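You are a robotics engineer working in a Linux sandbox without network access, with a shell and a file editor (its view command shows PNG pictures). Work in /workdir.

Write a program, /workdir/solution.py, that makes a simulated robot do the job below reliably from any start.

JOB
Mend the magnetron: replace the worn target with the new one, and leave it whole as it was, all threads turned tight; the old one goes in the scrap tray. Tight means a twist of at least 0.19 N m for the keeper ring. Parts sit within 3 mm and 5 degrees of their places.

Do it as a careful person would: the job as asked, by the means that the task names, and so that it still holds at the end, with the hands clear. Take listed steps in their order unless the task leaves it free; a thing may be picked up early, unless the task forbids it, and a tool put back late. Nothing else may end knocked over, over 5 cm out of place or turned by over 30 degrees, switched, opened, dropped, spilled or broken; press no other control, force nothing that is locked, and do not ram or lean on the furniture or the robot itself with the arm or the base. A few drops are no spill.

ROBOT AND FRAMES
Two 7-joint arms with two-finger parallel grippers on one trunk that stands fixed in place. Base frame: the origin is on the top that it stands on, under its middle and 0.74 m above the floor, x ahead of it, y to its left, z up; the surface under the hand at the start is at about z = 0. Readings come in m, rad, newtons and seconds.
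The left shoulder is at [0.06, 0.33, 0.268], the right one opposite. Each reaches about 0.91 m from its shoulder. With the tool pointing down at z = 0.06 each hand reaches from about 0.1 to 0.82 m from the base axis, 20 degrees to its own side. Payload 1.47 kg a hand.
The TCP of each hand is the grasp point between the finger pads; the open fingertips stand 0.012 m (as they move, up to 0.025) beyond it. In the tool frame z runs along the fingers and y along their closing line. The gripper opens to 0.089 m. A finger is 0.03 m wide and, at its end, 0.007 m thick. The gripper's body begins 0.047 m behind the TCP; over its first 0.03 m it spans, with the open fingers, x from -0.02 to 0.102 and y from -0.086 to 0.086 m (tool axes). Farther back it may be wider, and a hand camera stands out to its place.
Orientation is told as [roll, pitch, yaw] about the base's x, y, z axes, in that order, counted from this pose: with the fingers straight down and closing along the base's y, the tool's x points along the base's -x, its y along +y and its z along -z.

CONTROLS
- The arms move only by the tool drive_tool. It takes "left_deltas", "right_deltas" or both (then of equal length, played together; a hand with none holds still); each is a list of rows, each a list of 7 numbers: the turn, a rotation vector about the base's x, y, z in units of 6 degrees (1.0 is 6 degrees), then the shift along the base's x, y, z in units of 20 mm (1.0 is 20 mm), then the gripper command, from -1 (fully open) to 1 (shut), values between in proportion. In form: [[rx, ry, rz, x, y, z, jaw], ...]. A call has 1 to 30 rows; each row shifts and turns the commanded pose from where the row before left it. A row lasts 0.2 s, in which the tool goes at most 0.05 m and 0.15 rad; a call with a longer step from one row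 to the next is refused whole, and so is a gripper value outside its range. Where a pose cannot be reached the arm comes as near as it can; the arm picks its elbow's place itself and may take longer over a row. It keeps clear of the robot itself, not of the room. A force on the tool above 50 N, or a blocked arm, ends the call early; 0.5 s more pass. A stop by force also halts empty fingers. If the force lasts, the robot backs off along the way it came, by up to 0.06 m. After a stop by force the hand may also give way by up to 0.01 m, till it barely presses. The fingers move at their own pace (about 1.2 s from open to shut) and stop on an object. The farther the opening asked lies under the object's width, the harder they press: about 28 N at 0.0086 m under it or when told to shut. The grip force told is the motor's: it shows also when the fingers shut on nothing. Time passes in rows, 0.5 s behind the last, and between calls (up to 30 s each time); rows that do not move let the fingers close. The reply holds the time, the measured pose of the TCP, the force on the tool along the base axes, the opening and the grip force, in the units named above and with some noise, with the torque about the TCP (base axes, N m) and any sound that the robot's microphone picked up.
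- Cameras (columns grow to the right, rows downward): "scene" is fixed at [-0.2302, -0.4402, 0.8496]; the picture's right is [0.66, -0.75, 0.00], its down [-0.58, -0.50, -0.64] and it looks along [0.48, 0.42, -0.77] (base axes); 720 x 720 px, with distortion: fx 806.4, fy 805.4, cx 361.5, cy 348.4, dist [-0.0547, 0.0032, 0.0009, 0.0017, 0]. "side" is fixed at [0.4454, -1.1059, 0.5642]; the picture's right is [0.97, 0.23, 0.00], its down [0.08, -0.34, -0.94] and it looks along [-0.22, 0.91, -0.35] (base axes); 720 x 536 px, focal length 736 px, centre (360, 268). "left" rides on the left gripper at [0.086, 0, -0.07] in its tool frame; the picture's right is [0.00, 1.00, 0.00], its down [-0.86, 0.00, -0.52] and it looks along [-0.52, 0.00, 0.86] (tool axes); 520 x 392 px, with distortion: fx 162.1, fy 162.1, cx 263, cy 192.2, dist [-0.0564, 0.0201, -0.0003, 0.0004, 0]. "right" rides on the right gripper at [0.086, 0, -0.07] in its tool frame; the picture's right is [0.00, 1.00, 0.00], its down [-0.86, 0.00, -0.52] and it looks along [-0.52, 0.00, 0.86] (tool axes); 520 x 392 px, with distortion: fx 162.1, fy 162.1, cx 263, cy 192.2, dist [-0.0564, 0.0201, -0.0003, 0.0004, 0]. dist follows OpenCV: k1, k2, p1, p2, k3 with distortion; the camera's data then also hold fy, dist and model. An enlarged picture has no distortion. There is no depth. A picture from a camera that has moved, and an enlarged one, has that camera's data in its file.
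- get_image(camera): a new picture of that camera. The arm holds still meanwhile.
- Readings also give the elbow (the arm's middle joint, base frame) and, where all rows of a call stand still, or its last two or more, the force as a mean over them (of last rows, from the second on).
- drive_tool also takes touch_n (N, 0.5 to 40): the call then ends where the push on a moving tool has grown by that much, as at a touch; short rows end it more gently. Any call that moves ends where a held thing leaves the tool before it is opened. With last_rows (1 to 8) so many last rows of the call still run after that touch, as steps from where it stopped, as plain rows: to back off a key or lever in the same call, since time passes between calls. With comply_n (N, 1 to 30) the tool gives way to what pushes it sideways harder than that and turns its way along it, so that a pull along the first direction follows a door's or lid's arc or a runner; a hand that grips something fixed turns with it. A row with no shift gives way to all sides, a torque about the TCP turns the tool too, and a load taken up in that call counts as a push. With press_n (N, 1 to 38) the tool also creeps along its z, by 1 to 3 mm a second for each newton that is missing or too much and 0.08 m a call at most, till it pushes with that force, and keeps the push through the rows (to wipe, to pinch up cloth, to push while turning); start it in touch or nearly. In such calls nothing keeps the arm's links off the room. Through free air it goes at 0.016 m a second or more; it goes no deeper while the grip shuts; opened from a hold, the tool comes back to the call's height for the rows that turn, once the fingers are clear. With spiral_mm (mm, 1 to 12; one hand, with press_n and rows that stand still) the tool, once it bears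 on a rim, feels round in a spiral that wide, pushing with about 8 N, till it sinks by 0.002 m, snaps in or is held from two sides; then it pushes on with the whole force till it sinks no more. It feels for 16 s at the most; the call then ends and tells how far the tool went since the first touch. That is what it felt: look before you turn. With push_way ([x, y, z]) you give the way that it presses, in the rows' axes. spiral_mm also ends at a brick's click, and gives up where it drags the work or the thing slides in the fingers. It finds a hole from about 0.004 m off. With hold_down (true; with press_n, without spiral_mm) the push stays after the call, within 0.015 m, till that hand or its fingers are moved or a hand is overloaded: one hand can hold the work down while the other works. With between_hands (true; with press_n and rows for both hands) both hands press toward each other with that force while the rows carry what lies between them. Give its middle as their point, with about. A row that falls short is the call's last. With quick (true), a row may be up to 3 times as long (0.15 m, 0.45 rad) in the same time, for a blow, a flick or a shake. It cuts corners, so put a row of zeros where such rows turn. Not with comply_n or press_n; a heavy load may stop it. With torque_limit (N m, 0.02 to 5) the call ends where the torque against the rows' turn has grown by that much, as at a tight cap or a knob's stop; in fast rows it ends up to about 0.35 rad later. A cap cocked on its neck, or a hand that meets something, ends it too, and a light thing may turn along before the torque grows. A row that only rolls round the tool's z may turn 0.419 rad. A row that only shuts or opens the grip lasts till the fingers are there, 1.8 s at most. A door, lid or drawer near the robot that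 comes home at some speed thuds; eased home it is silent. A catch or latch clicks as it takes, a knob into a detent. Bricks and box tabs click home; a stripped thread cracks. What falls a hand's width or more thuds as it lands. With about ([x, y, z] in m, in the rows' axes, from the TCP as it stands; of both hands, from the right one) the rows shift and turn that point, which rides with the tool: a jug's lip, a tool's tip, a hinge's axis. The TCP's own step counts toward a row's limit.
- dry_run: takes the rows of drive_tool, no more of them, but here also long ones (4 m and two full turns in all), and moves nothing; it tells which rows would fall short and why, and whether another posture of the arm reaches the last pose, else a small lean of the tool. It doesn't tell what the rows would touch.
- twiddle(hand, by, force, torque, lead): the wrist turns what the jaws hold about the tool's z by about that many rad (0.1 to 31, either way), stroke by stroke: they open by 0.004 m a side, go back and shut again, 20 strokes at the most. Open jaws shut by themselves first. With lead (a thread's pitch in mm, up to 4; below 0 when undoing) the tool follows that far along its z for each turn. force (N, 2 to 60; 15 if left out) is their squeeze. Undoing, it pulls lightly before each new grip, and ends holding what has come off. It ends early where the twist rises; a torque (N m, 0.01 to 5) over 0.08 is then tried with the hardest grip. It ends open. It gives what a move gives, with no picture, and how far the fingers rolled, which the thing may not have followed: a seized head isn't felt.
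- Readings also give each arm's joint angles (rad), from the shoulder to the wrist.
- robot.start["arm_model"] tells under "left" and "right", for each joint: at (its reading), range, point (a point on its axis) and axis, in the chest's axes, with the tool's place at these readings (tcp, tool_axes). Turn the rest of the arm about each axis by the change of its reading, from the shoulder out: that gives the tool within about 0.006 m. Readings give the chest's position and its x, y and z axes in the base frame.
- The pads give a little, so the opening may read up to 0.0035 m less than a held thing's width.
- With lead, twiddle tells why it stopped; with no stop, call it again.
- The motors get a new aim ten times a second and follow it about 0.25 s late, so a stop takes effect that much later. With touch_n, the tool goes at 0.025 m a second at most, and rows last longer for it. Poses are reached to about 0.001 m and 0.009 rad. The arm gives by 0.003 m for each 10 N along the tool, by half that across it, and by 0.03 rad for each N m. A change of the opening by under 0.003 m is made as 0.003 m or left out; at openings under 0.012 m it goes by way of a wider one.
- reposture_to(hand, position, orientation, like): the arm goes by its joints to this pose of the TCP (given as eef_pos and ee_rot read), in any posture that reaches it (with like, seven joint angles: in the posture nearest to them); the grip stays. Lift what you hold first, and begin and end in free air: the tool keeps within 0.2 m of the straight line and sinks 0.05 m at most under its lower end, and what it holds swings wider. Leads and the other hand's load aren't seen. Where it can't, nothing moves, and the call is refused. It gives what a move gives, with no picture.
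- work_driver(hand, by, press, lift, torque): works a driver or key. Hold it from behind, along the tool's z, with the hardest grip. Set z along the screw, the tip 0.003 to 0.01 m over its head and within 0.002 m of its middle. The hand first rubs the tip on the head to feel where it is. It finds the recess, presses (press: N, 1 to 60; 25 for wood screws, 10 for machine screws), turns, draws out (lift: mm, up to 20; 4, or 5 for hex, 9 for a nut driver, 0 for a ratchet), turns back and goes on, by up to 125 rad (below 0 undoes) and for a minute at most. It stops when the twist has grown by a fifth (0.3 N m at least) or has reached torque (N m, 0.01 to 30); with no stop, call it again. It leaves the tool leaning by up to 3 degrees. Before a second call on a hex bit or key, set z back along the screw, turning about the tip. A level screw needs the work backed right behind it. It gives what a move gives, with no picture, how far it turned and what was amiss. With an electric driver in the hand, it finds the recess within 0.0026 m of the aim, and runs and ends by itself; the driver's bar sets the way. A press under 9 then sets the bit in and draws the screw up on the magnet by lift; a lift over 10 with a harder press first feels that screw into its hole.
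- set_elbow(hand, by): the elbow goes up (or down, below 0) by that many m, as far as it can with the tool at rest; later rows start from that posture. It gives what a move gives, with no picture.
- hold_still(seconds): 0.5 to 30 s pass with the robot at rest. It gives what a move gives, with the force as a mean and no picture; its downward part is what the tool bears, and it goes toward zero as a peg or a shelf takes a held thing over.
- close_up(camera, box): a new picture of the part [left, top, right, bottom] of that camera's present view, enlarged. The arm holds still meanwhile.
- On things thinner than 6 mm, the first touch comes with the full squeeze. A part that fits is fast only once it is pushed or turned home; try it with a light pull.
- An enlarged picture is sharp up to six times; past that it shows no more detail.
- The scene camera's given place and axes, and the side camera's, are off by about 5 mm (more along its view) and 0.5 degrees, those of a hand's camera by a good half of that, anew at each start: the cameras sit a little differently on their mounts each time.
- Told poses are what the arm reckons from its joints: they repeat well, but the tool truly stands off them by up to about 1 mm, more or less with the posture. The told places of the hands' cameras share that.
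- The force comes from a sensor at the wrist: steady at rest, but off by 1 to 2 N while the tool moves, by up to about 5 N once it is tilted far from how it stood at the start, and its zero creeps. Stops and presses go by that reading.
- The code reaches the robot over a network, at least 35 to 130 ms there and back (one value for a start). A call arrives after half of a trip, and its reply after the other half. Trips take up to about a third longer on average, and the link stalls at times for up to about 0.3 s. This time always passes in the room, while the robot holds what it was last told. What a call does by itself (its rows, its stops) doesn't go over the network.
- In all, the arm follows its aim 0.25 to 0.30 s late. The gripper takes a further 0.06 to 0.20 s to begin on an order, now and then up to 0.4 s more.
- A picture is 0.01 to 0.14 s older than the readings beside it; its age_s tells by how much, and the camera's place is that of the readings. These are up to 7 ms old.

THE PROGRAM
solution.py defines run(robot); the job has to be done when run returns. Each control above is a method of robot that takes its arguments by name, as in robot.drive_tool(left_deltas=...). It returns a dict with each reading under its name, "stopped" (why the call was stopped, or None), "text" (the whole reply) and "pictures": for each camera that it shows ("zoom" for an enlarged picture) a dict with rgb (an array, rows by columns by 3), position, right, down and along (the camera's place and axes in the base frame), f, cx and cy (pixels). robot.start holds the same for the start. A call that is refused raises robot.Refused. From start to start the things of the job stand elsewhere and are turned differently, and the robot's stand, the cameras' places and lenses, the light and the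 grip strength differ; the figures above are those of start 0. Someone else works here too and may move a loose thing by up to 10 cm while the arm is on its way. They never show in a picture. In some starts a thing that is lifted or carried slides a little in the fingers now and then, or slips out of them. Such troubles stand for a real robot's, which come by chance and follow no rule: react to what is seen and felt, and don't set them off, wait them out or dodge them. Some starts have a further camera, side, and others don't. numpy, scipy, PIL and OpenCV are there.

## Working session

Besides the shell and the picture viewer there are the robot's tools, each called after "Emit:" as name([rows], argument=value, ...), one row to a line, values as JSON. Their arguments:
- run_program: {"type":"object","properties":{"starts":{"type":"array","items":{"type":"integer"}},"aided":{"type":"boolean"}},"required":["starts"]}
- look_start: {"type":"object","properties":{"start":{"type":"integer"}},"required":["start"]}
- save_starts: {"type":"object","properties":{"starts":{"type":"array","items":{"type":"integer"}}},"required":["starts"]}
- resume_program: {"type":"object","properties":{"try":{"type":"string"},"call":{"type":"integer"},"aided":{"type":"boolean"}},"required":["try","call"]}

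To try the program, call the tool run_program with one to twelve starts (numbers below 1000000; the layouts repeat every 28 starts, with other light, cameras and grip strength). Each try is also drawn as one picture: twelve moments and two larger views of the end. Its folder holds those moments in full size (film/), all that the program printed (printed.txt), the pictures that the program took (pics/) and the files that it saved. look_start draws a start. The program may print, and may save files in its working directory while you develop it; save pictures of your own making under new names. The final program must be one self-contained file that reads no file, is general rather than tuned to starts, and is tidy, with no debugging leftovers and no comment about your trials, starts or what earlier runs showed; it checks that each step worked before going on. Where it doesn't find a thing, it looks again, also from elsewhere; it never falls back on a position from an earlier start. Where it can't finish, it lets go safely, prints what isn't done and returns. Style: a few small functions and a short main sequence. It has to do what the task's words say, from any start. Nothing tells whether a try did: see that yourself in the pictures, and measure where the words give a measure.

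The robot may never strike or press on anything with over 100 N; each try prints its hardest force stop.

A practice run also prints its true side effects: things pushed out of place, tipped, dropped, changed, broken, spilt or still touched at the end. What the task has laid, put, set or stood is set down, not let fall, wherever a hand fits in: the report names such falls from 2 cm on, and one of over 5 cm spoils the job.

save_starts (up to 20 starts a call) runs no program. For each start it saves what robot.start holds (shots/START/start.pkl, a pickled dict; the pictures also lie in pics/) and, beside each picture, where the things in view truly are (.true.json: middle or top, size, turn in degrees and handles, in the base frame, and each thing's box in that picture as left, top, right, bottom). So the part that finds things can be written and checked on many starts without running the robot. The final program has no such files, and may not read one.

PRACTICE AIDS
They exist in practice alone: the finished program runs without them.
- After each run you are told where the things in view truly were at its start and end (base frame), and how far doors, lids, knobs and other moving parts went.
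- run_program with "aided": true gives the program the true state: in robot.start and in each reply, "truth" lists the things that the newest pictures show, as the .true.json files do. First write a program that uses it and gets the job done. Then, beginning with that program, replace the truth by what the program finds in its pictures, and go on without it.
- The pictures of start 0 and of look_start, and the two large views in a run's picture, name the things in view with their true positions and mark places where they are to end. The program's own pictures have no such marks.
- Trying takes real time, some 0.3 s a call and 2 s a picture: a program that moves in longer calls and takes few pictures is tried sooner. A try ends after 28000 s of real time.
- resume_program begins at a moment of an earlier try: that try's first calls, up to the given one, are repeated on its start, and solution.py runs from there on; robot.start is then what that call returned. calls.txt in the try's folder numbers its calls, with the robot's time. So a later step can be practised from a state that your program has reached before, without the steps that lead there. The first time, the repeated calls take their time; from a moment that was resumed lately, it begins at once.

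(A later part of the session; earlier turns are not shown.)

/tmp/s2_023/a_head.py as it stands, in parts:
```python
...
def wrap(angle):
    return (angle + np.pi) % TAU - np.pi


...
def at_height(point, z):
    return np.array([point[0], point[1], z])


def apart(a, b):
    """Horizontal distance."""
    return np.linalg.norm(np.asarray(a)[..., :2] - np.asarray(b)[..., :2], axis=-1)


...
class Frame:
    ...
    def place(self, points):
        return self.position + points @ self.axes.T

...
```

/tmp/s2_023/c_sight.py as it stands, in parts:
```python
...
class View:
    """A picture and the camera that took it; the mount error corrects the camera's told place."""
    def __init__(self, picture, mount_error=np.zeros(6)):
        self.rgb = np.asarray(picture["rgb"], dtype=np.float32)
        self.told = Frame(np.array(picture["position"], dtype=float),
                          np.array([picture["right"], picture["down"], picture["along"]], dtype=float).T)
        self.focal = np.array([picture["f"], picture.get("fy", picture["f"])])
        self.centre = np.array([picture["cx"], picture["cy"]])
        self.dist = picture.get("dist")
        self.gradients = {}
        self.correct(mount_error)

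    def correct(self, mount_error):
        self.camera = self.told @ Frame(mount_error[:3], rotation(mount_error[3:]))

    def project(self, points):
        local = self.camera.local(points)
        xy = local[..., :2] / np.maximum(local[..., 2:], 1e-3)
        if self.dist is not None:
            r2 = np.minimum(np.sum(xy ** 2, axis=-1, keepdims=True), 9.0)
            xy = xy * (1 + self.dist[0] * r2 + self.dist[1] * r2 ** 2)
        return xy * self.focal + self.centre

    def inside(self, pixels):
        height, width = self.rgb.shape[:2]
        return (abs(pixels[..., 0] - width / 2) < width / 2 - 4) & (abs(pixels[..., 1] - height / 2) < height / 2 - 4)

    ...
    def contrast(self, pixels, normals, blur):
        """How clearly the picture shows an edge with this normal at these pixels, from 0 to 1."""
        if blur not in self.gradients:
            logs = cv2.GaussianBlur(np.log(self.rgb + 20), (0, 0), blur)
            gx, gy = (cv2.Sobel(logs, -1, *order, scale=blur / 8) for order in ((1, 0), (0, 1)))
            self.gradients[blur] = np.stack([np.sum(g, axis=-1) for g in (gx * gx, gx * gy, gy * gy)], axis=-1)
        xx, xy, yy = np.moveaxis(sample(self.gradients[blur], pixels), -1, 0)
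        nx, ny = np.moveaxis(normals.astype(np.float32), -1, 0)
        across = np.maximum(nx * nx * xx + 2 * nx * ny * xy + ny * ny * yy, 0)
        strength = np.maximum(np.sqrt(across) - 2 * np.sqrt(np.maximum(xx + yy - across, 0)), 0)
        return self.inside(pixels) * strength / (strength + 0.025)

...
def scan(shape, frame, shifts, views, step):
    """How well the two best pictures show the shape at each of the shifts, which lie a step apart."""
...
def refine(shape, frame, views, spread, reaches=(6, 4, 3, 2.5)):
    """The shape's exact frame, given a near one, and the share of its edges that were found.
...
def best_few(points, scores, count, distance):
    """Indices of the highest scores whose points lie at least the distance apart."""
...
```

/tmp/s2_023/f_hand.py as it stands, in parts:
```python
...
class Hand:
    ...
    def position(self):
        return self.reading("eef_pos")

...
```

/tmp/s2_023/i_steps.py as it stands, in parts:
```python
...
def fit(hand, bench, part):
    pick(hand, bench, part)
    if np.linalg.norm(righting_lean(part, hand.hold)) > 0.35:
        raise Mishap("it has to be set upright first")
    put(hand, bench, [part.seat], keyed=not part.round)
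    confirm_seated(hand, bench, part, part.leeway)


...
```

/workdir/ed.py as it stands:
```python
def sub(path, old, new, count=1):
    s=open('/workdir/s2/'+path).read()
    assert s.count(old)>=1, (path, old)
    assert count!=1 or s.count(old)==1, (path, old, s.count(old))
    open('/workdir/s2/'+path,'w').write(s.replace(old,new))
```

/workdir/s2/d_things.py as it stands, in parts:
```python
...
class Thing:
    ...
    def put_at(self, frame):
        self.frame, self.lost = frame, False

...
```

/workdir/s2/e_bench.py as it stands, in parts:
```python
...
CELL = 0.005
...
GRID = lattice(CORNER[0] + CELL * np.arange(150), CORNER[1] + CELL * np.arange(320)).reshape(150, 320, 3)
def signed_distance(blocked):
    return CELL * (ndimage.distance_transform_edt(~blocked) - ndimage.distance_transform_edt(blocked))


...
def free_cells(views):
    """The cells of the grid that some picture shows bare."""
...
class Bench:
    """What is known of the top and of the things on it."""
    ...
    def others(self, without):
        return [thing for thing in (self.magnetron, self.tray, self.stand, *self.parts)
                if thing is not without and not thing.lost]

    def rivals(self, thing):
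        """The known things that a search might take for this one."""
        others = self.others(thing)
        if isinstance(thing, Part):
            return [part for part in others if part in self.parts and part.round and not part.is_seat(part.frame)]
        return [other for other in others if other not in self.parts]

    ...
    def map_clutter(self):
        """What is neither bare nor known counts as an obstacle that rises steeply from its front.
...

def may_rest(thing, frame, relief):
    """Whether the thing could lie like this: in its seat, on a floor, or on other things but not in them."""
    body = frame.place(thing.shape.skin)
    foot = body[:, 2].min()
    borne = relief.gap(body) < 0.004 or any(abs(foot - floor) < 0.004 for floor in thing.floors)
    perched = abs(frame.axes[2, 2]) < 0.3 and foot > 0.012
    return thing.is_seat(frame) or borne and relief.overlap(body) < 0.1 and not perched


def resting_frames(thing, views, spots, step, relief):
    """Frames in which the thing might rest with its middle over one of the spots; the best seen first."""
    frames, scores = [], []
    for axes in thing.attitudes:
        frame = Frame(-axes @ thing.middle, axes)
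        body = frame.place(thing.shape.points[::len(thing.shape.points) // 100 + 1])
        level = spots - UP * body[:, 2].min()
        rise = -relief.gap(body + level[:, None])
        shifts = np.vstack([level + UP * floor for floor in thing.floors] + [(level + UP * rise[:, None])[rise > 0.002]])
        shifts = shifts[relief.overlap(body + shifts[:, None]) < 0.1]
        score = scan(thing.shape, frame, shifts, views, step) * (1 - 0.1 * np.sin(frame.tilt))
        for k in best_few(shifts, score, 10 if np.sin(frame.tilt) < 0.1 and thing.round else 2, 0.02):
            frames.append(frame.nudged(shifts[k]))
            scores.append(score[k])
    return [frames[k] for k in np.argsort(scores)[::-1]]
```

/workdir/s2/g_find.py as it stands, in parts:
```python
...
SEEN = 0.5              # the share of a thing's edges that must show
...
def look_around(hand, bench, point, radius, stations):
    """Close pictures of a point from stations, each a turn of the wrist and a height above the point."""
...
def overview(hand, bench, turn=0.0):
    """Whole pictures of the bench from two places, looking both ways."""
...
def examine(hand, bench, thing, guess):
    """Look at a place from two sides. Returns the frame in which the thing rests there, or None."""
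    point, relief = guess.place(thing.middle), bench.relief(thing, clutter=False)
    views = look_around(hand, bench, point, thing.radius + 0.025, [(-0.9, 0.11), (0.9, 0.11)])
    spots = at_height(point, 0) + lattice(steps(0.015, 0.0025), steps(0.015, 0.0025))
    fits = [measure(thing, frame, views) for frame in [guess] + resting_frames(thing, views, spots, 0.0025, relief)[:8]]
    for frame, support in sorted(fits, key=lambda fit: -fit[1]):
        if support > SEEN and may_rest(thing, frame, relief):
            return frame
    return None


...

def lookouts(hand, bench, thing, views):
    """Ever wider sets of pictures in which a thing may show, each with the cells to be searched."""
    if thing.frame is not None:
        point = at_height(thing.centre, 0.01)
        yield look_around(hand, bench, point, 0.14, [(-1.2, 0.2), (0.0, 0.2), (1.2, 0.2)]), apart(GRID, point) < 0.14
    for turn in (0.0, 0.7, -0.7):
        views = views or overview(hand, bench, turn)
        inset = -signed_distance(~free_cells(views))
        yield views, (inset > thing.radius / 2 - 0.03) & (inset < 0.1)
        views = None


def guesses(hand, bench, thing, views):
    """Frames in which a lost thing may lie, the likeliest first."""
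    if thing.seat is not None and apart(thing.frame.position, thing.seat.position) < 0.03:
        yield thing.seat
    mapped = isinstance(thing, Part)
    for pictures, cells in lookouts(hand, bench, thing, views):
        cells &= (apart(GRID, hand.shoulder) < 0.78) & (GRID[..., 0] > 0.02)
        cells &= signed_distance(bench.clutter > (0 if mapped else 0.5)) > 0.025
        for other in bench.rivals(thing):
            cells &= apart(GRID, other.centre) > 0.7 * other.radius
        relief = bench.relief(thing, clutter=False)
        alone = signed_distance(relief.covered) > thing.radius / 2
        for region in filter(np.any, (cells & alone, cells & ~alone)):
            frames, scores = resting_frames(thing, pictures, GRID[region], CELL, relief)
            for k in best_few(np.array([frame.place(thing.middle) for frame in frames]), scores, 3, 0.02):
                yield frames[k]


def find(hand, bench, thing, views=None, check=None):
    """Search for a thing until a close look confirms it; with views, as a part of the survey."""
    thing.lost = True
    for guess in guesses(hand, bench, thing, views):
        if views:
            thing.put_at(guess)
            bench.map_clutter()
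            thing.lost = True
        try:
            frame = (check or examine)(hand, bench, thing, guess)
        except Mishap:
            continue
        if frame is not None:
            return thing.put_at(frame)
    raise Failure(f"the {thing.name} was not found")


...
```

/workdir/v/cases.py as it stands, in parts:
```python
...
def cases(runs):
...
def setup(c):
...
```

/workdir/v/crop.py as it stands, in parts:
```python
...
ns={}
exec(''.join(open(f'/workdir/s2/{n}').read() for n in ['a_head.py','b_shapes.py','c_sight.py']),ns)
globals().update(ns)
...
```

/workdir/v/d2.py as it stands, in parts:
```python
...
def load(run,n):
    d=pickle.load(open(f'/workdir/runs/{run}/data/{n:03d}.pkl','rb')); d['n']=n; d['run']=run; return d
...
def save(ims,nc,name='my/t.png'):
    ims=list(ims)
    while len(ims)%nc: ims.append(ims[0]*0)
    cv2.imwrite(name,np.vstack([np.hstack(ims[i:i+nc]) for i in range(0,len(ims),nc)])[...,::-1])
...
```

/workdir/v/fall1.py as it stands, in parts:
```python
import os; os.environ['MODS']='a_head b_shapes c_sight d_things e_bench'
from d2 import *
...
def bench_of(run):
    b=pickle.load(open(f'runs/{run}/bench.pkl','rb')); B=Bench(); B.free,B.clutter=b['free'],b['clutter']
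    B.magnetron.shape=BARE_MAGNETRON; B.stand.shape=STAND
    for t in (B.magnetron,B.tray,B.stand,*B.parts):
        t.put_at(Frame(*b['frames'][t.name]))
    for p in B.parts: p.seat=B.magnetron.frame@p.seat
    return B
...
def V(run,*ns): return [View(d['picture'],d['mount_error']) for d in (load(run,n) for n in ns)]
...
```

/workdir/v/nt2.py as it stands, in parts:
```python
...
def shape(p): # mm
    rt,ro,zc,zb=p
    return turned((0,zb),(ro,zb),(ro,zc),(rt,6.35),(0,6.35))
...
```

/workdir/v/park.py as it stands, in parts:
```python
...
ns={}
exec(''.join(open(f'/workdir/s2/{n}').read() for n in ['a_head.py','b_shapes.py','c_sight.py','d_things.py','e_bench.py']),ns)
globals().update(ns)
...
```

```bash
cd /workdir && python - <<'E'
from ed import sub
sub('c_sight.py','''        self.gradients = {}
        self.correct(mount_error)
''','''        self.correct(mount_error)
        self.ignore([])
''')
sub('c_sight.py','''    def project(self, points):''','''    def ignore(self, things):
        """From now on, pay no heed to the edges on these things."""
        marks = np.zeros(self.rgb.shape[:2], np.uint8)
        for thing in things:
            pixels = self.project(thing.frame.place(thing.shape.skin))
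            marks[tuple(pixels[self.inside(pixels)].astype(int).T[::-1])] = 1
        self.heeded, self.gradients = cv2.dilate(marks, np.ones((7, 7))) == 0, {}

    def project(self, points):''')
sub('c_sight.py','''            gx, gy = (cv2.Sobel(logs, -1, *order, scale=blur / 8) for order in ((1, 0), (0, 1)))''',
'''            gx, gy = (self.heeded[..., None] * cv2.Sobel(logs, -1, *way, scale=blur / 8) for way in ((1, 0), (0, 1)))''')
sub('g_find.py','''def guesses(hand, bench, thing, views):
    """Frames in which a lost thing may lie, the likeliest first."""
    if thing.seat is not None and apart(thing.frame.position, thing.seat.position) < 0.03:
        yield thing.seat
    mapped = isinstance(thing, Part)
    for pictures, cells in lookouts(hand, bench, thing, views):
        cells &= (apart(GRID, hand.shoulder) < 0.78) & (GRID[..., 0] > 0.02)
        cells &= signed_distance(bench.clutter > (0 if mapped else 0.5)) > 0.025
        for other in bench.rivals(thing):
            cells &= apart(GRID, other.centre) > 0.7 * other.radius
        relief = bench.relief(thing, clutter=False)
        alone = signed_distance(relief.covered) > thing.radius / 2
        for region in filter(np.any, (cells & alone, cells & ~alone)):
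            frames, scores = resting_frames(thing, pictures, GRID[region], CELL, relief)
            for k in best_few(np.array([frame.place(thing.middle) for frame in frames]), scores, 3, 0.02):
                yield frames[k]
''','''def sightings(bench, thing, views, cells):
    """Frames in which the pictures may show the thing, in the open or against other things; the likeliest first."""
    relief, frames, fits = bench.relief(thing, clutter=False), [], []
    for region, known in ((cells, bench.others(thing)), (cells & (signed_distance(relief.covered) < thing.radius), [])):
        for view in views:
            view.ignore(known)
        frames += resting_frames(thing, views, GRID[region], CELL, relief)[:60] if region.any() else []
    spread = [0.003] * 3 + [0.15 * isinstance(thing, Part)] * 2 + [0.0 if thing.round else 0.1]
    for frame in frames:
        showing = [view for view in views if view.inside(view.project(frame.position))]
        frame, support = refine(thing.shape, frame, showing or views, spread, (8, 6, 4, 3))
        fits.append((frame, support * likelihood(frame) * may_rest(thing, frame, relief)))
    centres = np.array([frame.place(thing.middle) for frame, _ in fits])
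    return [fits[k][0] for k in best_few(centres, [score for _, score in fits], 5, 0.02)]


def guesses(hand, bench, thing, views):
    """Frames in which a lost thing may lie, the likeliest first."""
    is_part = isinstance(thing, Part)
    for pictures, cells in lookouts(hand, bench, thing, views):
        cells &= (apart(GRID, hand.shoulder) < 0.78) & (GRID[..., 0] > 0.02)
        cells &= signed_distance(bench.clutter > (0 if is_part else 0.5)) > (0.01 if is_part else 0.025)
        for other in bench.rivals(thing):
            cells &= apart(GRID, other.centre) > 0.7 * other.radius
        frames = sightings(bench, thing, pictures, cells)
        yield from frames[:1] + [thing.seat] * is_part + frames[1:]
''')
sub('g_find.py','''0.14, [(-1.2, 0.2), (0.0, 0.2), (1.2, 0.2)]), apart(GRID, point) < 0.14''','''0.14, [(-1.2, 0.2), (0.0, 0.2), (1.2, 0.2)]), apart(GRID, point) < 0.16''')
sub('e_bench.py','''def may_rest(''','''def likelihood(frame):
    """Things seldom stay on edge, and are easily imagined so."""
    return 1 - 0.1 * np.sin(frame.tilt)


def may_rest(''')
sub('e_bench.py','''step) * (1 - 0.1 * np.sin(frame.tilt))''','''step) * likelihood(frame)''')
sub('g_find.py','''    for frame, support in sorted(fits, key=lambda fit: -fit[1]):''','''    for frame, support in sorted(fits, key=lambda fit: -fit[1] * likelihood(fit[0])):''')
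E
sed -i "s/^import os; os.environ\['MODS'\]='a_head b_shapes c_sight d_things e_bench'/import os; os.environ['MODS']='a_head b_shapes c_sight d_things e_bench f_hand g_find'/" v/fall1.py
cat > v/rank.py <<'E'
from cases import *
C=pickle.load(open('my/cases.pkl','rb'))
def go(i):
    c=C[i]; B,part,ctr=setup(c); views=V(c['run'],*c['pics']); t0=time.time()
    cells=apart(GRID,c['point'])<0.16
    cells&=signed_distance(B.clutter>0)>0.01
    for o in B.rivals(part): cells&=apart(GRID,o.centre)>0.7*o.radius
    out=f"{i} {c['run']} {c['name']} tilt {c['truth'][c['name']]['tilt']} d={apart(c['point'],ctr):.2f}"
    F=sightings(B,part,views,cells)
    mark=lambda p:'*' if np.linalg.norm(p-ctr)<0.014 else ' '
    return out+'  '+' '.join(f'{refine(part.shape,f,views,[0.001]*6,(3,))[1]:.2f}{mark(f.place(part.middle))}({np.degrees(f.tilt):.0f})' for f in F)+f'  t {time.time()-t0:.1f}'
if __name__=='__main__':
    from multiprocessing import Pool
    ids=[int(a) for a in sys.argv[1:]] or [0,1,2,3,4,7,8,9,11,12,13,20,21,22,23,24,26,27,28,29,30,31,32,34,35,36,38]
    with Pool(2) as p:
        for o in p.imap(go,ids): print(o,flush=True)
E
OMP_NUM_THREADS=1 python v/rank.py
```

```text
0 018_start21 shutter tilt 0 d=0.02  0.89*(1) 0.41 (0) 0.41 (0) 0.40 (0) 0.39 (0)  t 26.0
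1 018_start21 ground shield tilt 90 d=0.11  0.64*(90) 0.23 (4) 0.23 (154) 0.22 (159) 0.25 (46)  t 30.5
2 018_start8 ground shield tilt 0 d=0.07  0.55*(0) 0.28 (156) 0.25 (16) 0.20 (96) 0.23 (44)  t 29.9
3 019_start12 keeper ring tilt 180 d=0.09  0.75*(176) 0.37 (156) 0.34 (134) 0.25 (97) 0.24 (99)  t 29.7
4 019_start12 keeper ring tilt 180 d=0.08  0.77*(179) 0.21 (175) 0.36 (25) 0.31 (92) 0.26 (90)  t 23.8
7 019_start18 keeper ring tilt 90 d=0.01  0.64*(90) 0.25 (28) 0.11 (52) 0.27 (94) 0.27 (135)  t 29.1
8 022_start19 shutter tilt 0 d=0.04  0.89*(1) 0.30 (100) 0.50 (1) 0.46 (2) 0.42 (1)  t 24.8
9 022_start20 ground shield tilt 0 d=0.06  0.57*(1) 0.23 (47) 0.25 (44) 0.18 (47) 0.20 (176)  t 24.7
11 023_start28 shutter tilt 90 d=0.14  0.18 (90) 0.53 (90) 0.51*(89) 0.31 (70) 0.28 (90)  t 29.8
12 023_start32 keeper ring tilt 0 d=0.06  0.60*(1) 0.34 (124) 0.32 (91) 0.13 (97) 0.27 (90)  t 41.8
13 023_start32 worn target tilt 90 d=0.05  0.55 (90) 0.42 (123) 0.24 (135) 0.48 (94) 0.51 (126)  t 33.0
20 023_start33 shutter tilt 2 d=0.04  0.70*(2) 0.69 (88) 0.65 (88) 0.62 (88) 0.54 (92)  t 42.7
21 023_start33 new target tilt 0 d=0.04  0.68*(6) 0.51 (17) 0.31 (49) 0.38 (21) 0.40 (87)  t 30.2
22 023_start35 keeper ring tilt 0 d=0.13  0.76*(0) 0.28 (132) 0.32 (91) 0.32 (48) 0.28 (89)  t 35.6
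23 023_start35 ground shield tilt 0 d=0.05  0.68*(0) 0.28 (46) 0.18 (49) 0.20 (154) 0.24 (51)  t 28.1
24 023_start37 chimney tilt 19 d=0.05  0.46*(5) 0.22 (46) 0.35 (15) 0.29 (3) 0.26 (89)  t 22.4
26 023_start39 ground shield tilt 180 d=0.04  0.67*(179) 0.22 (128) 0.27 (82) 0.27 (53) 0.29 (82)  t 39.5
27 023_start39 chimney tilt 0 d=0.03  0.70*(1) 0.39 (47) 0.30 (54) 0.25 (53) 0.30 (47)  t 20.0
28 023_start44 keeper ring tilt 0 d=0.08  0.74*(2) 0.46 (132) 0.37 (129) 0.31 (173) 0.31 (52)  t 31.1
29 023_start44 chimney tilt 16 d=0.05  0.66*(16) 0.37 (3) 0.35 (51) 0.26 (81) 0.24 (21)  t 20.6
30 023_start44 shutter tilt 0 d=0.06  0.93*(1) 0.43 (0) 0.33 (96) 0.35 (93) 0.32 (91)  t 26.7
31 023_start46 shutter tilt 8 d=0.04  0.86*(8) 0.45 (90) 0.53 (92) 0.37 (86) 0.51 (93)  t 35.3
32 023_start46 new target tilt 180 d=0.09  0.88*(4) 0.41 (90) 0.38 (47) 0.38 (45) 0.21 (41)  t 37.2
34 023_start48 chimney tilt 90 d=0.15  0.46*(90) 0.20 (44) 0.22 (22) 0.19 (98) 0.23 (8)  t 25.4
35 023_start50 ground shield tilt 0 d=0.05  0.60*(0) 0.28 (137) 0.28 (45) 0.22 (50) 0.19 (98)  t 34.5
36 023_start51 chimney tilt 180 d=0.04  0.75*(1) 0.30 (48) 0.28 (47) 0.18 (95) 0.28 (23)  t 28.0
38 023_start53 chimney tilt 176 d=0.06  0.60*(10) 0.17 (47) 0.32 (29) 0.30 (49) 0.25 (14)  t 23.6
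```

```bash
cd /workdir && cat > v/rank3.py <<'E'
from rank import *
c=C[13]; B,part,ctr=setup(c); views=V(c['run'],*c['pics']); relief=B.relief(part,clutter=False)
cells=apart(GRID,c['point'])<0.16
cells&=signed_distance(B.clutter>0)>0.01
for o in B.rivals(part): cells&=apart(GRID,o.centre)>0.7*o.radius
print('cell ok',cells[np.unravel_index(np.argmin(apart(GRID,ctr)),cells.shape)], 'clutter', B.clutter[np.unravel_index(np.argmin(apart(GRID,ctr)),cells.shape)])
for v in views: v.ignore(B.others(part))
F=resting_frames(part,views,GRID[cells],CELL,relief)
for k,f in enumerate(F):
    if k<5 or np.linalg.norm(f.place(part.middle)-ctr)<0.015: print(k,fm(f),scan(part.shape,f,np.zeros((1,3)),views,CELL))
save([np.uint8(v.rgb*(0.3+0.7*v.heeded[...,None])) for v in views],3)
E
python v/rank3.py
```

```text
cell ok True clutter 0.0
0 [288.5  85.   19.1] ax [-1.  0.  0.] [0.72026426]
1 [281.5  80.   19.1] ax [ 1. -0.  0.] [0.7104608]
2 [288.5  65.   19.1] ax [-1.  0.  0.] [0.71106946]
3 [281.6  99.1  19.1] ax [0.97 0.26 0.  ] [0.5774667]
4 [276.5  55.   19.1] ax [ 1. -0.  0.] [0.46428105]
6 [215.   -6.5  19.1] ax [ 0. -1.  0.] [0.5840714]
8 [209.1   8.4  19.1] ax [ 0.26 -0.97  0.  ] [0.46987852]
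13 [215.  -13.5  19.1] ax [0. 1. 0.] [0.5329222]
26 [215.9   1.6  19.1] ax [-0.26  0.97  0.  ] [0.49540716]
28 [205.9  -6.6  19.1] ax [-0.26 -0.97  0.  ] [0.45950043]
38 [210.   -2.5  17.8] ax [ 0.   -0.72 -0.7 ] [0.43311402]
69 [220.    2.5  13.3] ax [ 0.   -0.72  0.7 ] [0.34928238]
71 [209.1  -2.7  17.8] ax [ 0.26 -0.67 -0.7 ] [0.37064862]
72 [210.5  -7.5  17.8] ax [-0.13  0.71 -0.7 ] [0.35452282]
75 [214.1   2.3  13.3] ax [ 0.26 -0.67  0.7 ] [0.33842885]
76 [205.    1.4  12.9] ax [ 0.   -0.39 -0.92] [0.33845836]
79 [216.3  -7.1  17.8] ax [-0.38  0.61 -0.7 ] [0.34980798]
86 [209.1   1.   32.6] ax [ 0.25 -0.3  -0.92] [0.3210528]
87 [210.9   2.3  17.8] ax [-0.26 -0.67 -0.7 ] [0.3449909]
93 [220.    1.4   7. ] ax [ 0.   -0.39  0.92] [0.31332546]
96 [205.9   1.   12.9] ax [-0.25 -0.3  -0.92] [0.32321638]
107 [210.    5.   31.8] ax [ 0. -0. -1.] [0.25549275]
109 [219.1   1.    7. ] ax [ 0.25 -0.3   0.92] [0.27957165]
117 [209.5  -2.5  17.8] ax [ 0.13  0.71 -0.7 ] [0.30581766]
120 [218.3  -3.1  13.3] ax [ 0.48 -0.53  0.7 ] [0.27936745]
125 [218.7   0.2   7. ] ax [ 0.38 -0.07  0.92] [0.26848543]
130 [218.7  -2.1  13.3] ax [0.38 0.61 0.7 ] [0.29111883]
133 [220.9   1.    7. ] ax [-0.25 -0.3   0.92] [0.268151]
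134 [211.3   5.2  12.9] ax [-0.38 -0.07 -0.92] [0.27803746]
139 [218.8  -0.7   7. ] ax [0.34 0.19 0.92] [0.26785856]
144 [211.3  -7.1  13.3] ax [-0.38  0.61  0.7 ] [0.30880004]
146 [201.7   1.9  17.8] ax [-0.48 -0.53 -0.7 ] [0.2830735]
153 [218.   -1.5  13.3] ax [0.57 0.43 0.7 ] [0.28425866]
165 [210.    0.   24.8] ax [0. 0. 1.] [0.24054188]
```

```bash
cd /workdir && cat >> v/rank3.py <<'E'
for v in views: v.ignore([])
for k in (0,1,6,8,13,26,28):
  for reaches in ((8,6,4,3),(12,10,8,6,4,3)):
    g,s=refine(part.shape,F[k],views,[0.003]*3+[0.15,0.15,0],reaches); print(k,len(reaches),fm(g),round(s,2),may_rest(part,g,relief))
E
python v/rank3.py | tail -14
```

```text
0 4 [287.1  85.7  17.9] ax [-1.    0.03 -0.03] 0.28 True
0 6 [287.2  87.5  17.4] ax [-1.    0.05 -0.08] 0.27 True
1 4 [280.7  83.6  19.6] ax [ 1.   -0.    0.01] 0.39 True
1 6 [280.6  83.5  19.4] ax [1.   0.   0.01] 0.36 True
6 4 [213.   -5.9  18.6] ax [-0.01 -1.   -0.07] 0.44 True
6 6 [212.8  -5.9  18.7] ax [-0.01 -1.   -0.07] 0.44 True
8 4 [208.6   7.   24. ] ax [ 0.13 -0.99 -0.09] 0.47 False
8 6 [207.8   6.8  24. ] ax [ 0.13 -0.99 -0.08] 0.47 False
13 4 [215.7 -12.2  23.2] ax [0.   1.   0.06] 0.29 False
13 6 [214.7 -11.3  13.3] ax [-0.08  1.    0.03] 0.36 True
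26 4 [218.4   0.3  25. ] ax [-0.16  0.98 -0.14] 0.45 False
26 6 [217.5   0.4  23.8] ax [-0.13  0.98 -0.15] 0.43 False
28 4 [206.6  -6.3  15.1] ax [-0.18 -0.98 -0.07] 0.42 True
28 6 [207.2  -6.2  16.3] ax [-0.17 -0.98 -0.07] 0.44 True
```

```bash
cd /workdir && python - <<'E'
from ed import sub
sub('c_sight.py','''        self.correct(mount_error)
        self.ignore([])
''','''        self.gradients = {}
        self.correct(mount_error)
''')
s=open('s2/c_sight.py').read(); a=s.index('    def ignore(self, things):'); b=s.index('    def project(self, points):')
open('s2/c_sight.py','w').write(s[:a]+s[b:])
sub('c_sight.py','''            gx, gy = (self.heeded[..., None] * cv2.Sobel(logs, -1, *way, scale=blur / 8) for way in ((1, 0), (0, 1)))''',
'''            gx, gy = (cv2.Sobel(logs, -1, *order, scale=blur / 8) for order in ((1, 0), (0, 1)))''')
sub('g_find.py','''    relief, frames, fits = bench.relief(thing, clutter=False), [], []
    for region, known in ((cells, bench.others(thing)), (cells & (signed_distance(relief.covered) < thing.radius), [])):
        for view in views:
            view.ignore(known)
        frames += resting_frames(thing, views, GRID[region], CELL, relief)[:60] if region.any() else []
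    spread = [0.003] * 3 + [0.15 * isinstance(thing, Part)] * 2 + [0.0 if thing.round else 0.1]
    for frame in frames:
        showing = [view for view in views if view.inside(view.project(frame.position))]
        frame, support = refine(thing.shape, frame, showing or views, spread, (8, 6, 4, 3))
        fits.append((frame, support * likelihood(frame) * may_rest(thing, frame, relief)))
    centres = np.array([frame.place(thing.middle) for frame, _ in fits])
    return [fits[k][0] for k in best_few(centres, [score for _, score in fits], 5, 0.02)]
''','''    relief, frames, scores = bench.relief(thing, clutter=False), [], []
    alone = signed_distance(relief.covered) > thing.radius / 2
    spread = [0.003] * 3 + [0.15 * isinstance(thing, Part)] * 2 + [0.0 if thing.round else 0.1]
    for region in filter(np.any, (cells & alone, cells & ~alone)):
        for rough in resting_frames(thing, views, GRID[region], CELL, relief)[:100]:
            showing = [view for view in views if view.inside(view.project(rough.position))]
            frame, support = refine(thing.shape, rough, showing or views, spread, (8, 6, 4, 3))
            frames.append(frame)
            scores.append(support * likelihood(frame) * may_rest(thing, frame, relief))
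    return [frames[k] for k in best_few(np.array([frame.place(thing.middle) for frame in frames]), scores, 6, 0.02)]
''')
E
cat > v/surv.py <<'E'
from fall1 import *
def go(run):
    B0=bench_of(run); B=Bench(); views=[View(load(run,n)['picture']) for n in (1,2,3,4)]
    B.free=free_cells(views); B.map_clutter(); out=run
    class H: shoulder=np.array([0.06,0.33,0])
    for thing,true in ((B.magnetron,B0.magnetron),(B.tray,B0.tray),(B.stand,B0.stand)):
        t0=time.time()
        inset=-signed_distance(~free_cells(views)); cells=(inset>thing.radius/2-0.03)&(inset<0.1)
        cells&=(apart(GRID,H.shoulder)<0.78)&(GRID[...,0]>0.02)&(signed_distance(B.clutter>0.5)>0.025)
        for o in B.rivals(thing): cells&=apart(GRID,o.centre)>0.7*o.radius
        F=sightings(B,thing,views,cells)
        d=[apart(f.position,true.frame.position) for f in F]
        out+=f' | rank {np.argmin(d)} off {1000*min(d):.0f} dz {1000*F[np.argmin(d)].position[2]:.0f} turn {np.degrees(wrap(F[np.argmin(d)].turn-true.frame.turn)):.0f} t{time.time()-t0:.0f}'
        thing.put_at(true.frame); thing.shape=true.shape
        if thing is B.magnetron:
            for p,q in zip(B.parts[:5],B0.parts): p.seat=q.seat; p.put_at(q.seat)
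            for v in views: v.correct(load(run,8)['mount_error'])
            B.free=free_cells(views)
        B.map_clutter()
    return out
if __name__=='__main__':
    from multiprocessing import Pool
    runs=sorted(os.path.basename(r) for p in sys.argv[1:] for r in glob.glob(f'runs/{p}_start*'))
    with Pool(2) as p:
        for o in p.imap(go,runs): print(o,flush=True)
E
OMP_NUM_THREADS=1 timeout 560 python v/surv.py 022 023
```

```text
022_start16 | rank 0 off 2 dz -3 turn 1 t16 | rank 0 off 4 dz -3 turn 88 t5 | rank 0 off 3 dz -2 turn 0 t2
022_start19 | rank 0 off 1 dz -1 turn 0 t15 | rank 0 off 4 dz 0 turn 90 t4 | rank 5 off 1 dz -5 turn 0 t2
022_start2 | rank 0 off 1 dz 1 turn -0 t15 | rank 1 off 127 dz 106 turn 8 t5 | rank 3 off 160 dz 2 turn 0 t2
022_start20 | rank 0 off 1 dz -1 turn -1 t13 | rank 0 off 0 dz -1 turn 4 t5 | rank 0 off 2 dz -2 turn 0 t2
022_start21 | rank 0 off 2 dz 3 turn 178 t16 | rank 0 off 1 dz -3 turn 0 t5 | rank 0 off 1 dz -2 turn 0 t2
022_start22 | rank 0 off 4 dz 2 turn -0 t15 | rank 0 off 3 dz -3 turn 90 t5 | rank 0 off 1 dz -2 turn 0 t2
022_start24 | rank 0 off 1 dz -1 turn -0 t18 | rank 0 off 1 dz -1 turn 88 t6 | rank 1 off 19 dz -2 turn 0 t2
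022_start25 | rank 0 off 1 dz 1 turn 0 t19 | rank 0 off 2 dz -2 turn 91 t6 | rank 0 off 1 dz -1 turn 0 t2
022_start26 | rank 0 off 1 dz 1 turn -0 t17 | rank 0 off 4 dz -2 turn 0 t6 | rank 0 off 2 dz -0 turn 0 t2
022_start27 | rank 0 off 0 dz 0 turn -0 t20 | rank 0 off 1 dz -2 turn -0 t7 | rank 0 off 2 dz -1 turn 0 t3
022_start4 | rank 1 off 4 dz 0 turn 177 t17 | rank 0 off 3 dz -2 turn 0 t6 | rank 0 off 1 dz -3 turn 0 t2
022_start7 | rank 1 off 6 dz 3 turn 174 t17 | rank 0 off 0 dz -3 turn 0 t6 | rank 0 off 1 dz -2 turn 0 t2
023_start28 | rank 0 off 1 dz 1 turn -4 t19 | rank 0 off 4 dz -3 turn -0 t6 | rank 0 off 2 dz -3 turn 0 t2
023_start32 | rank 0 off 2 dz 2 turn -0 t18 | rank 0 off 3 dz -1 turn 90 t5 | rank 1 off 150 dz 8 turn 0 t2
023_start33 | rank 0 off 2 dz 3 turn -1 t14 | rank 0 off 12 dz -2 turn 89 t5 | rank 4 off 94 dz 7 turn 0 t2
023_start35 | rank 0 off 1 dz 1 turn -0 t16 | rank 0 off 1 dz -2 turn 0 t5 | rank 1 off 13 dz 3 turn 0 t2
023_start37 | rank 0 off 1 dz 0 turn -0 t12 | rank 0 off 1 dz -3 turn 90 t4 | rank 0 off 2 dz -2 turn 0 t2
023_start39 | rank 0 off 0 dz 3 turn -0 t13 | rank 0 off 3 dz -2 turn 83 t4 | rank 0 off 1 dz -2 turn 0 t2
023_start44 | rank 2 off 4 dz -2 turn 12 t13 | rank 0 off 2 dz -0 turn 88 t5 | rank 0 off 2 dz -0 turn 0 t2
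023_start46 | rank 1 off 181 dz 3 turn -2 t14 | rank 0 off 2 dz -2 turn -0 t5 | rank 0 off 2 dz -2 turn 0 t2
023_start48 | rank 0 off 3 dz 2 turn 0 t14 | rank 0 off 2 dz -2 turn 90 t5 | rank 0 off 2 dz -0 turn 0 t2
023_start50 | rank 0 off 5 dz 3 turn -0 t15 | rank 0 off 3 dz 2 turn 1 t6 | rank 3 off 170 dz 1 turn 0 t2
023_start51 | rank 0 off 1 dz 3 turn -3 t17 | rank 0 off 3 dz -3 turn 0 t6 | rank 0 off 1 dz -2 turn 0 t2
023_start53 | rank 1 off 1 dz -3 turn 171 t18 | rank 0 off 2 dz -3 turn 90 t6 | rank 0 off 1 dz -1 turn 0 t2
```

```bash
cd /workdir && python - <<'E'
s=open('s2/g_find.py').read(); a=s.index('def lookouts('); b=s.index('def find(')
new='''def sightings(hand, bench, thing, views, cells):
    """Rough frames in which pictures may show the thing: a list for the open bench and one for near other things."""
    is_part, relief = isinstance(thing, Part), bench.relief(thing, clutter=False)
    cells = cells & (apart(GRID, hand.shoulder) < 0.78) & (GRID[..., 0] > 0.02)
    cells &= signed_distance(bench.clutter > 0) > 0.01 if is_part else signed_distance(bench.clutter > 0.5) > 0.025
    for other in bench.rivals(thing):
        cells &= apart(GRID, other.centre) > 0.7 * other.radius
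    alone = signed_distance(relief.covered) > thing.radius / 2
    for region in filter(np.any, (cells & alone, cells & ~alone)):
        yield resting_frames(thing, views, GRID[region], CELL, relief)


def distinct(thing, frames, count):
    """The first few of the frames that are not in the same place."""
    centres = np.array([frame.place(thing.middle) for frame in frames])
    return [frames[k] for k in best_few(centres, -np.arange(len(frames)), count, 0.02)]


def nearby_guesses(hand, bench, thing):
    """Frames in which the thing may lie near where it was last seen, the likeliest first."""
    point, relief = at_height(thing.centre, 0.01), bench.relief(thing, clutter=False)
    views = look_around(hand, bench, point, 0.14, [(-1.2, 0.2), (0.0, 0.2), (1.2, 0.2)])
    spread = [0.003] * 3 + [0.15 * isinstance(thing, Part)] * 2 + [0.0 if thing.round else 0.1]
    fits = [refine(thing.shape, frame, views, spread, (8, 6, 4, 3))
            for frames in sightings(hand, bench, thing, views, apart(GRID, point) < 0.16) for frame in frames[:100]]
    return distinct(thing, [frame for frame, _ in plausible(thing, fits, relief)], 6)


def guesses(hand, bench, thing, views):
    """Frames in which a lost thing may lie: near its last place, in its seat, and then anywhere on the bench."""
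    if thing.frame is not None:
        with suppress(Mishap):
            frames = nearby_guesses(hand, bench, thing)
            yield from frames[:1] + [thing.seat] * isinstance(thing, Part) + frames[1:]
    for turn in (0.0, 0.7, -0.7):
        views = views or overview(hand, bench, turn)
        inset = -signed_distance(~free_cells(views))
        for frames in sightings(hand, bench, thing, views, (inset > thing.radius / 2 - 0.03) & (inset < 0.1)):
            yield from distinct(thing, frames, 3)
        views = None


'''
open('s2/g_find.py','w').write(s[:a]+new+s[b:])
from ed import sub
sub('g_find.py','''    for frame, support in sorted(fits, key=lambda fit: -fit[1] * likelihood(fit[0])):
        if support > SEEN and may_rest(thing, frame, relief):
            return frame
    return None''','''    return next((frame for frame, support in plausible(thing, fits, relief) if support > SEEN), None)''')
sub('e_bench.py','''def resting_frames(''','''def plausible(thing, fits, relief):
    """Those of the fits, each a frame and its support, in which the thing may rest; the best first."""
    return sorted((fit for fit in fits if may_rest(thing, fit[0], relief)), key=lambda fit: -fit[1] * likelihood(fit[0]))


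def resting_frames(''')
sub('e_bench.py','''10 if np.sin(frame.tilt) < 0.1 and thing.round else 2, 0.02)''','''10 if np.sin(frame.tilt) < 0.1 and thing.round else 3, 0.02)''')
E
python - <<'E'
s=open('/workdir/v/surv.py').read()
a=s.index("        cells&=(apart(GRID,H"); b=s.index("        d=[apart")
s=s[:a]+"        F=[f for fr in sightings(H,B,thing,views,cells) for f in distinct(thing,fr,3)]\n"+s[b:]
open('/workdir/v/surv.py','w').write(s)
E
OMP_NUM_THREADS=1 timeout 560 python v/surv.py 022 023
```

```text
022_start16 | rank 0 off 0 dz 0 turn 1 t11 | rank 0 off 2 dz 0 turn 1 t4 | rank 0 off 3 dz 0 turn 0 t1
022_start19 | rank 0 off 5 dz 0 turn 0 t9 | rank 0 off 4 dz 0 turn 0 t4 | rank 0 off 3 dz 0 turn 0 t1
022_start2 | rank 0 off 1 dz 0 turn 0 t10 | rank 0 off 2 dz 0 turn 0 t3 | rank 0 off 1 dz 0 turn 0 t1
022_start20 | rank 0 off 4 dz 0 turn -0 t8 | rank 0 off 3 dz 0 turn 0 t3 | rank 0 off 3 dz 0 turn 0 t1
022_start21 | rank 0 off 1 dz 0 turn -0 t10 | rank 0 off 2 dz 0 turn -0 t3 | rank 0 off 3 dz 0 turn 0 t1
022_start22 | rank 0 off 5 dz 0 turn -0 t9 | rank 0 off 4 dz 0 turn -0 t3 | rank 0 off 2 dz 0 turn 0 t1
022_start24 | rank 0 off 0 dz 0 turn -0 t10 | rank 0 off 2 dz 0 turn -0 t3 | rank 0 off 2 dz 0 turn 0 t1
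022_start25 | rank 0 off 5 dz 0 turn 0 t9 | rank 0 off 4 dz 0 turn 0 t3 | rank 0 off 2 dz 0 turn 0 t1
022_start26 | rank 0 off 1 dz 0 turn -0 t8 | rank 0 off 2 dz 0 turn -0 t3 | rank 0 off 5 dz 0 turn 0 t1
022_start27 | rank 0 off 1 dz 0 turn -0 t10 | rank 0 off 2 dz 0 turn -0 t3 | rank 0 off 1 dz 0 turn 0 t1
022_start4 | rank 0 off 5 dz 0 turn -0 t8 | rank 0 off 2 dz 0 turn -0 t3 | rank 0 off 1 dz 0 turn 0 t1
022_start7 | rank 0 off 7 dz 0 turn 0 t8 | rank 0 off 0 dz 0 turn 0 t3 | rank 0 off 2 dz 0 turn 0 t1
023_start28 | rank 0 off 5 dz 0 turn -0 t8 | rank 0 off 2 dz 0 turn -0 t3 | rank 0 off 4 dz 0 turn 0 t1
023_start32 | rank 0 off 5 dz 0 turn 0 t6 | rank 0 off 2 dz 0 turn 0 t2 | rank 0 off 1 dz 0 turn 0 t1
023_start33 | rank 0 off 4 dz 0 turn -0 t5 | rank 0 off 2 dz 0 turn 0 t2 | rank 0 off 2 dz 0 turn 0 t0
023_start35 | rank 0 off 0 dz 0 turn -0 t7 | rank 0 off 2 dz 0 turn -0 t2 | rank 0 off 3 dz 0 turn 0 t1
023_start37 | rank 0 off 1 dz 0 turn 0 t5 | rank 0 off 3 dz 0 turn 0 t2 | rank 0 off 3 dz 0 turn 0 t0
023_start39 | rank 0 off 5 dz 0 turn -0 t7 | rank 0 off 3 dz 0 turn -0 t3 | rank 0 off 3 dz 0 turn 0 t1
023_start44 | rank 0 off 4 dz 0 turn 0 t8 | rank 0 off 2 dz 0 turn 0 t3 | rank 0 off 2 dz 0 turn 0 t1
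023_start46 | rank 0 off 6 dz 0 turn -0 t7 | rank 0 off 2 dz 0 turn -0 t3 | rank 0 off 3 dz 0 turn 0 t1
023_start48 | rank 0 off 5 dz 0 turn -0 t7 | rank 0 off 2 dz 0 turn -0 t2 | rank 0 off 3 dz 0 turn 0 t1
023_start50 | rank 0 off 7 dz 0 turn 0 t7 | rank 0 off 2 dz 0 turn 0 t3 | rank 0 off 4 dz 0 turn 0 t1
023_start51 | rank 0 off 0 dz 0 turn -0 t8 | rank 0 off 2 dz 0 turn -0 t3 | rank 0 off 3 dz 0 turn 0 t1
023_start53 | rank 0 off 0 dz 0 turn 0 t8 | rank 0 off 4 dz 0 turn 0 t3 | rank 0 off 4 dz 0 turn 0 t1
```

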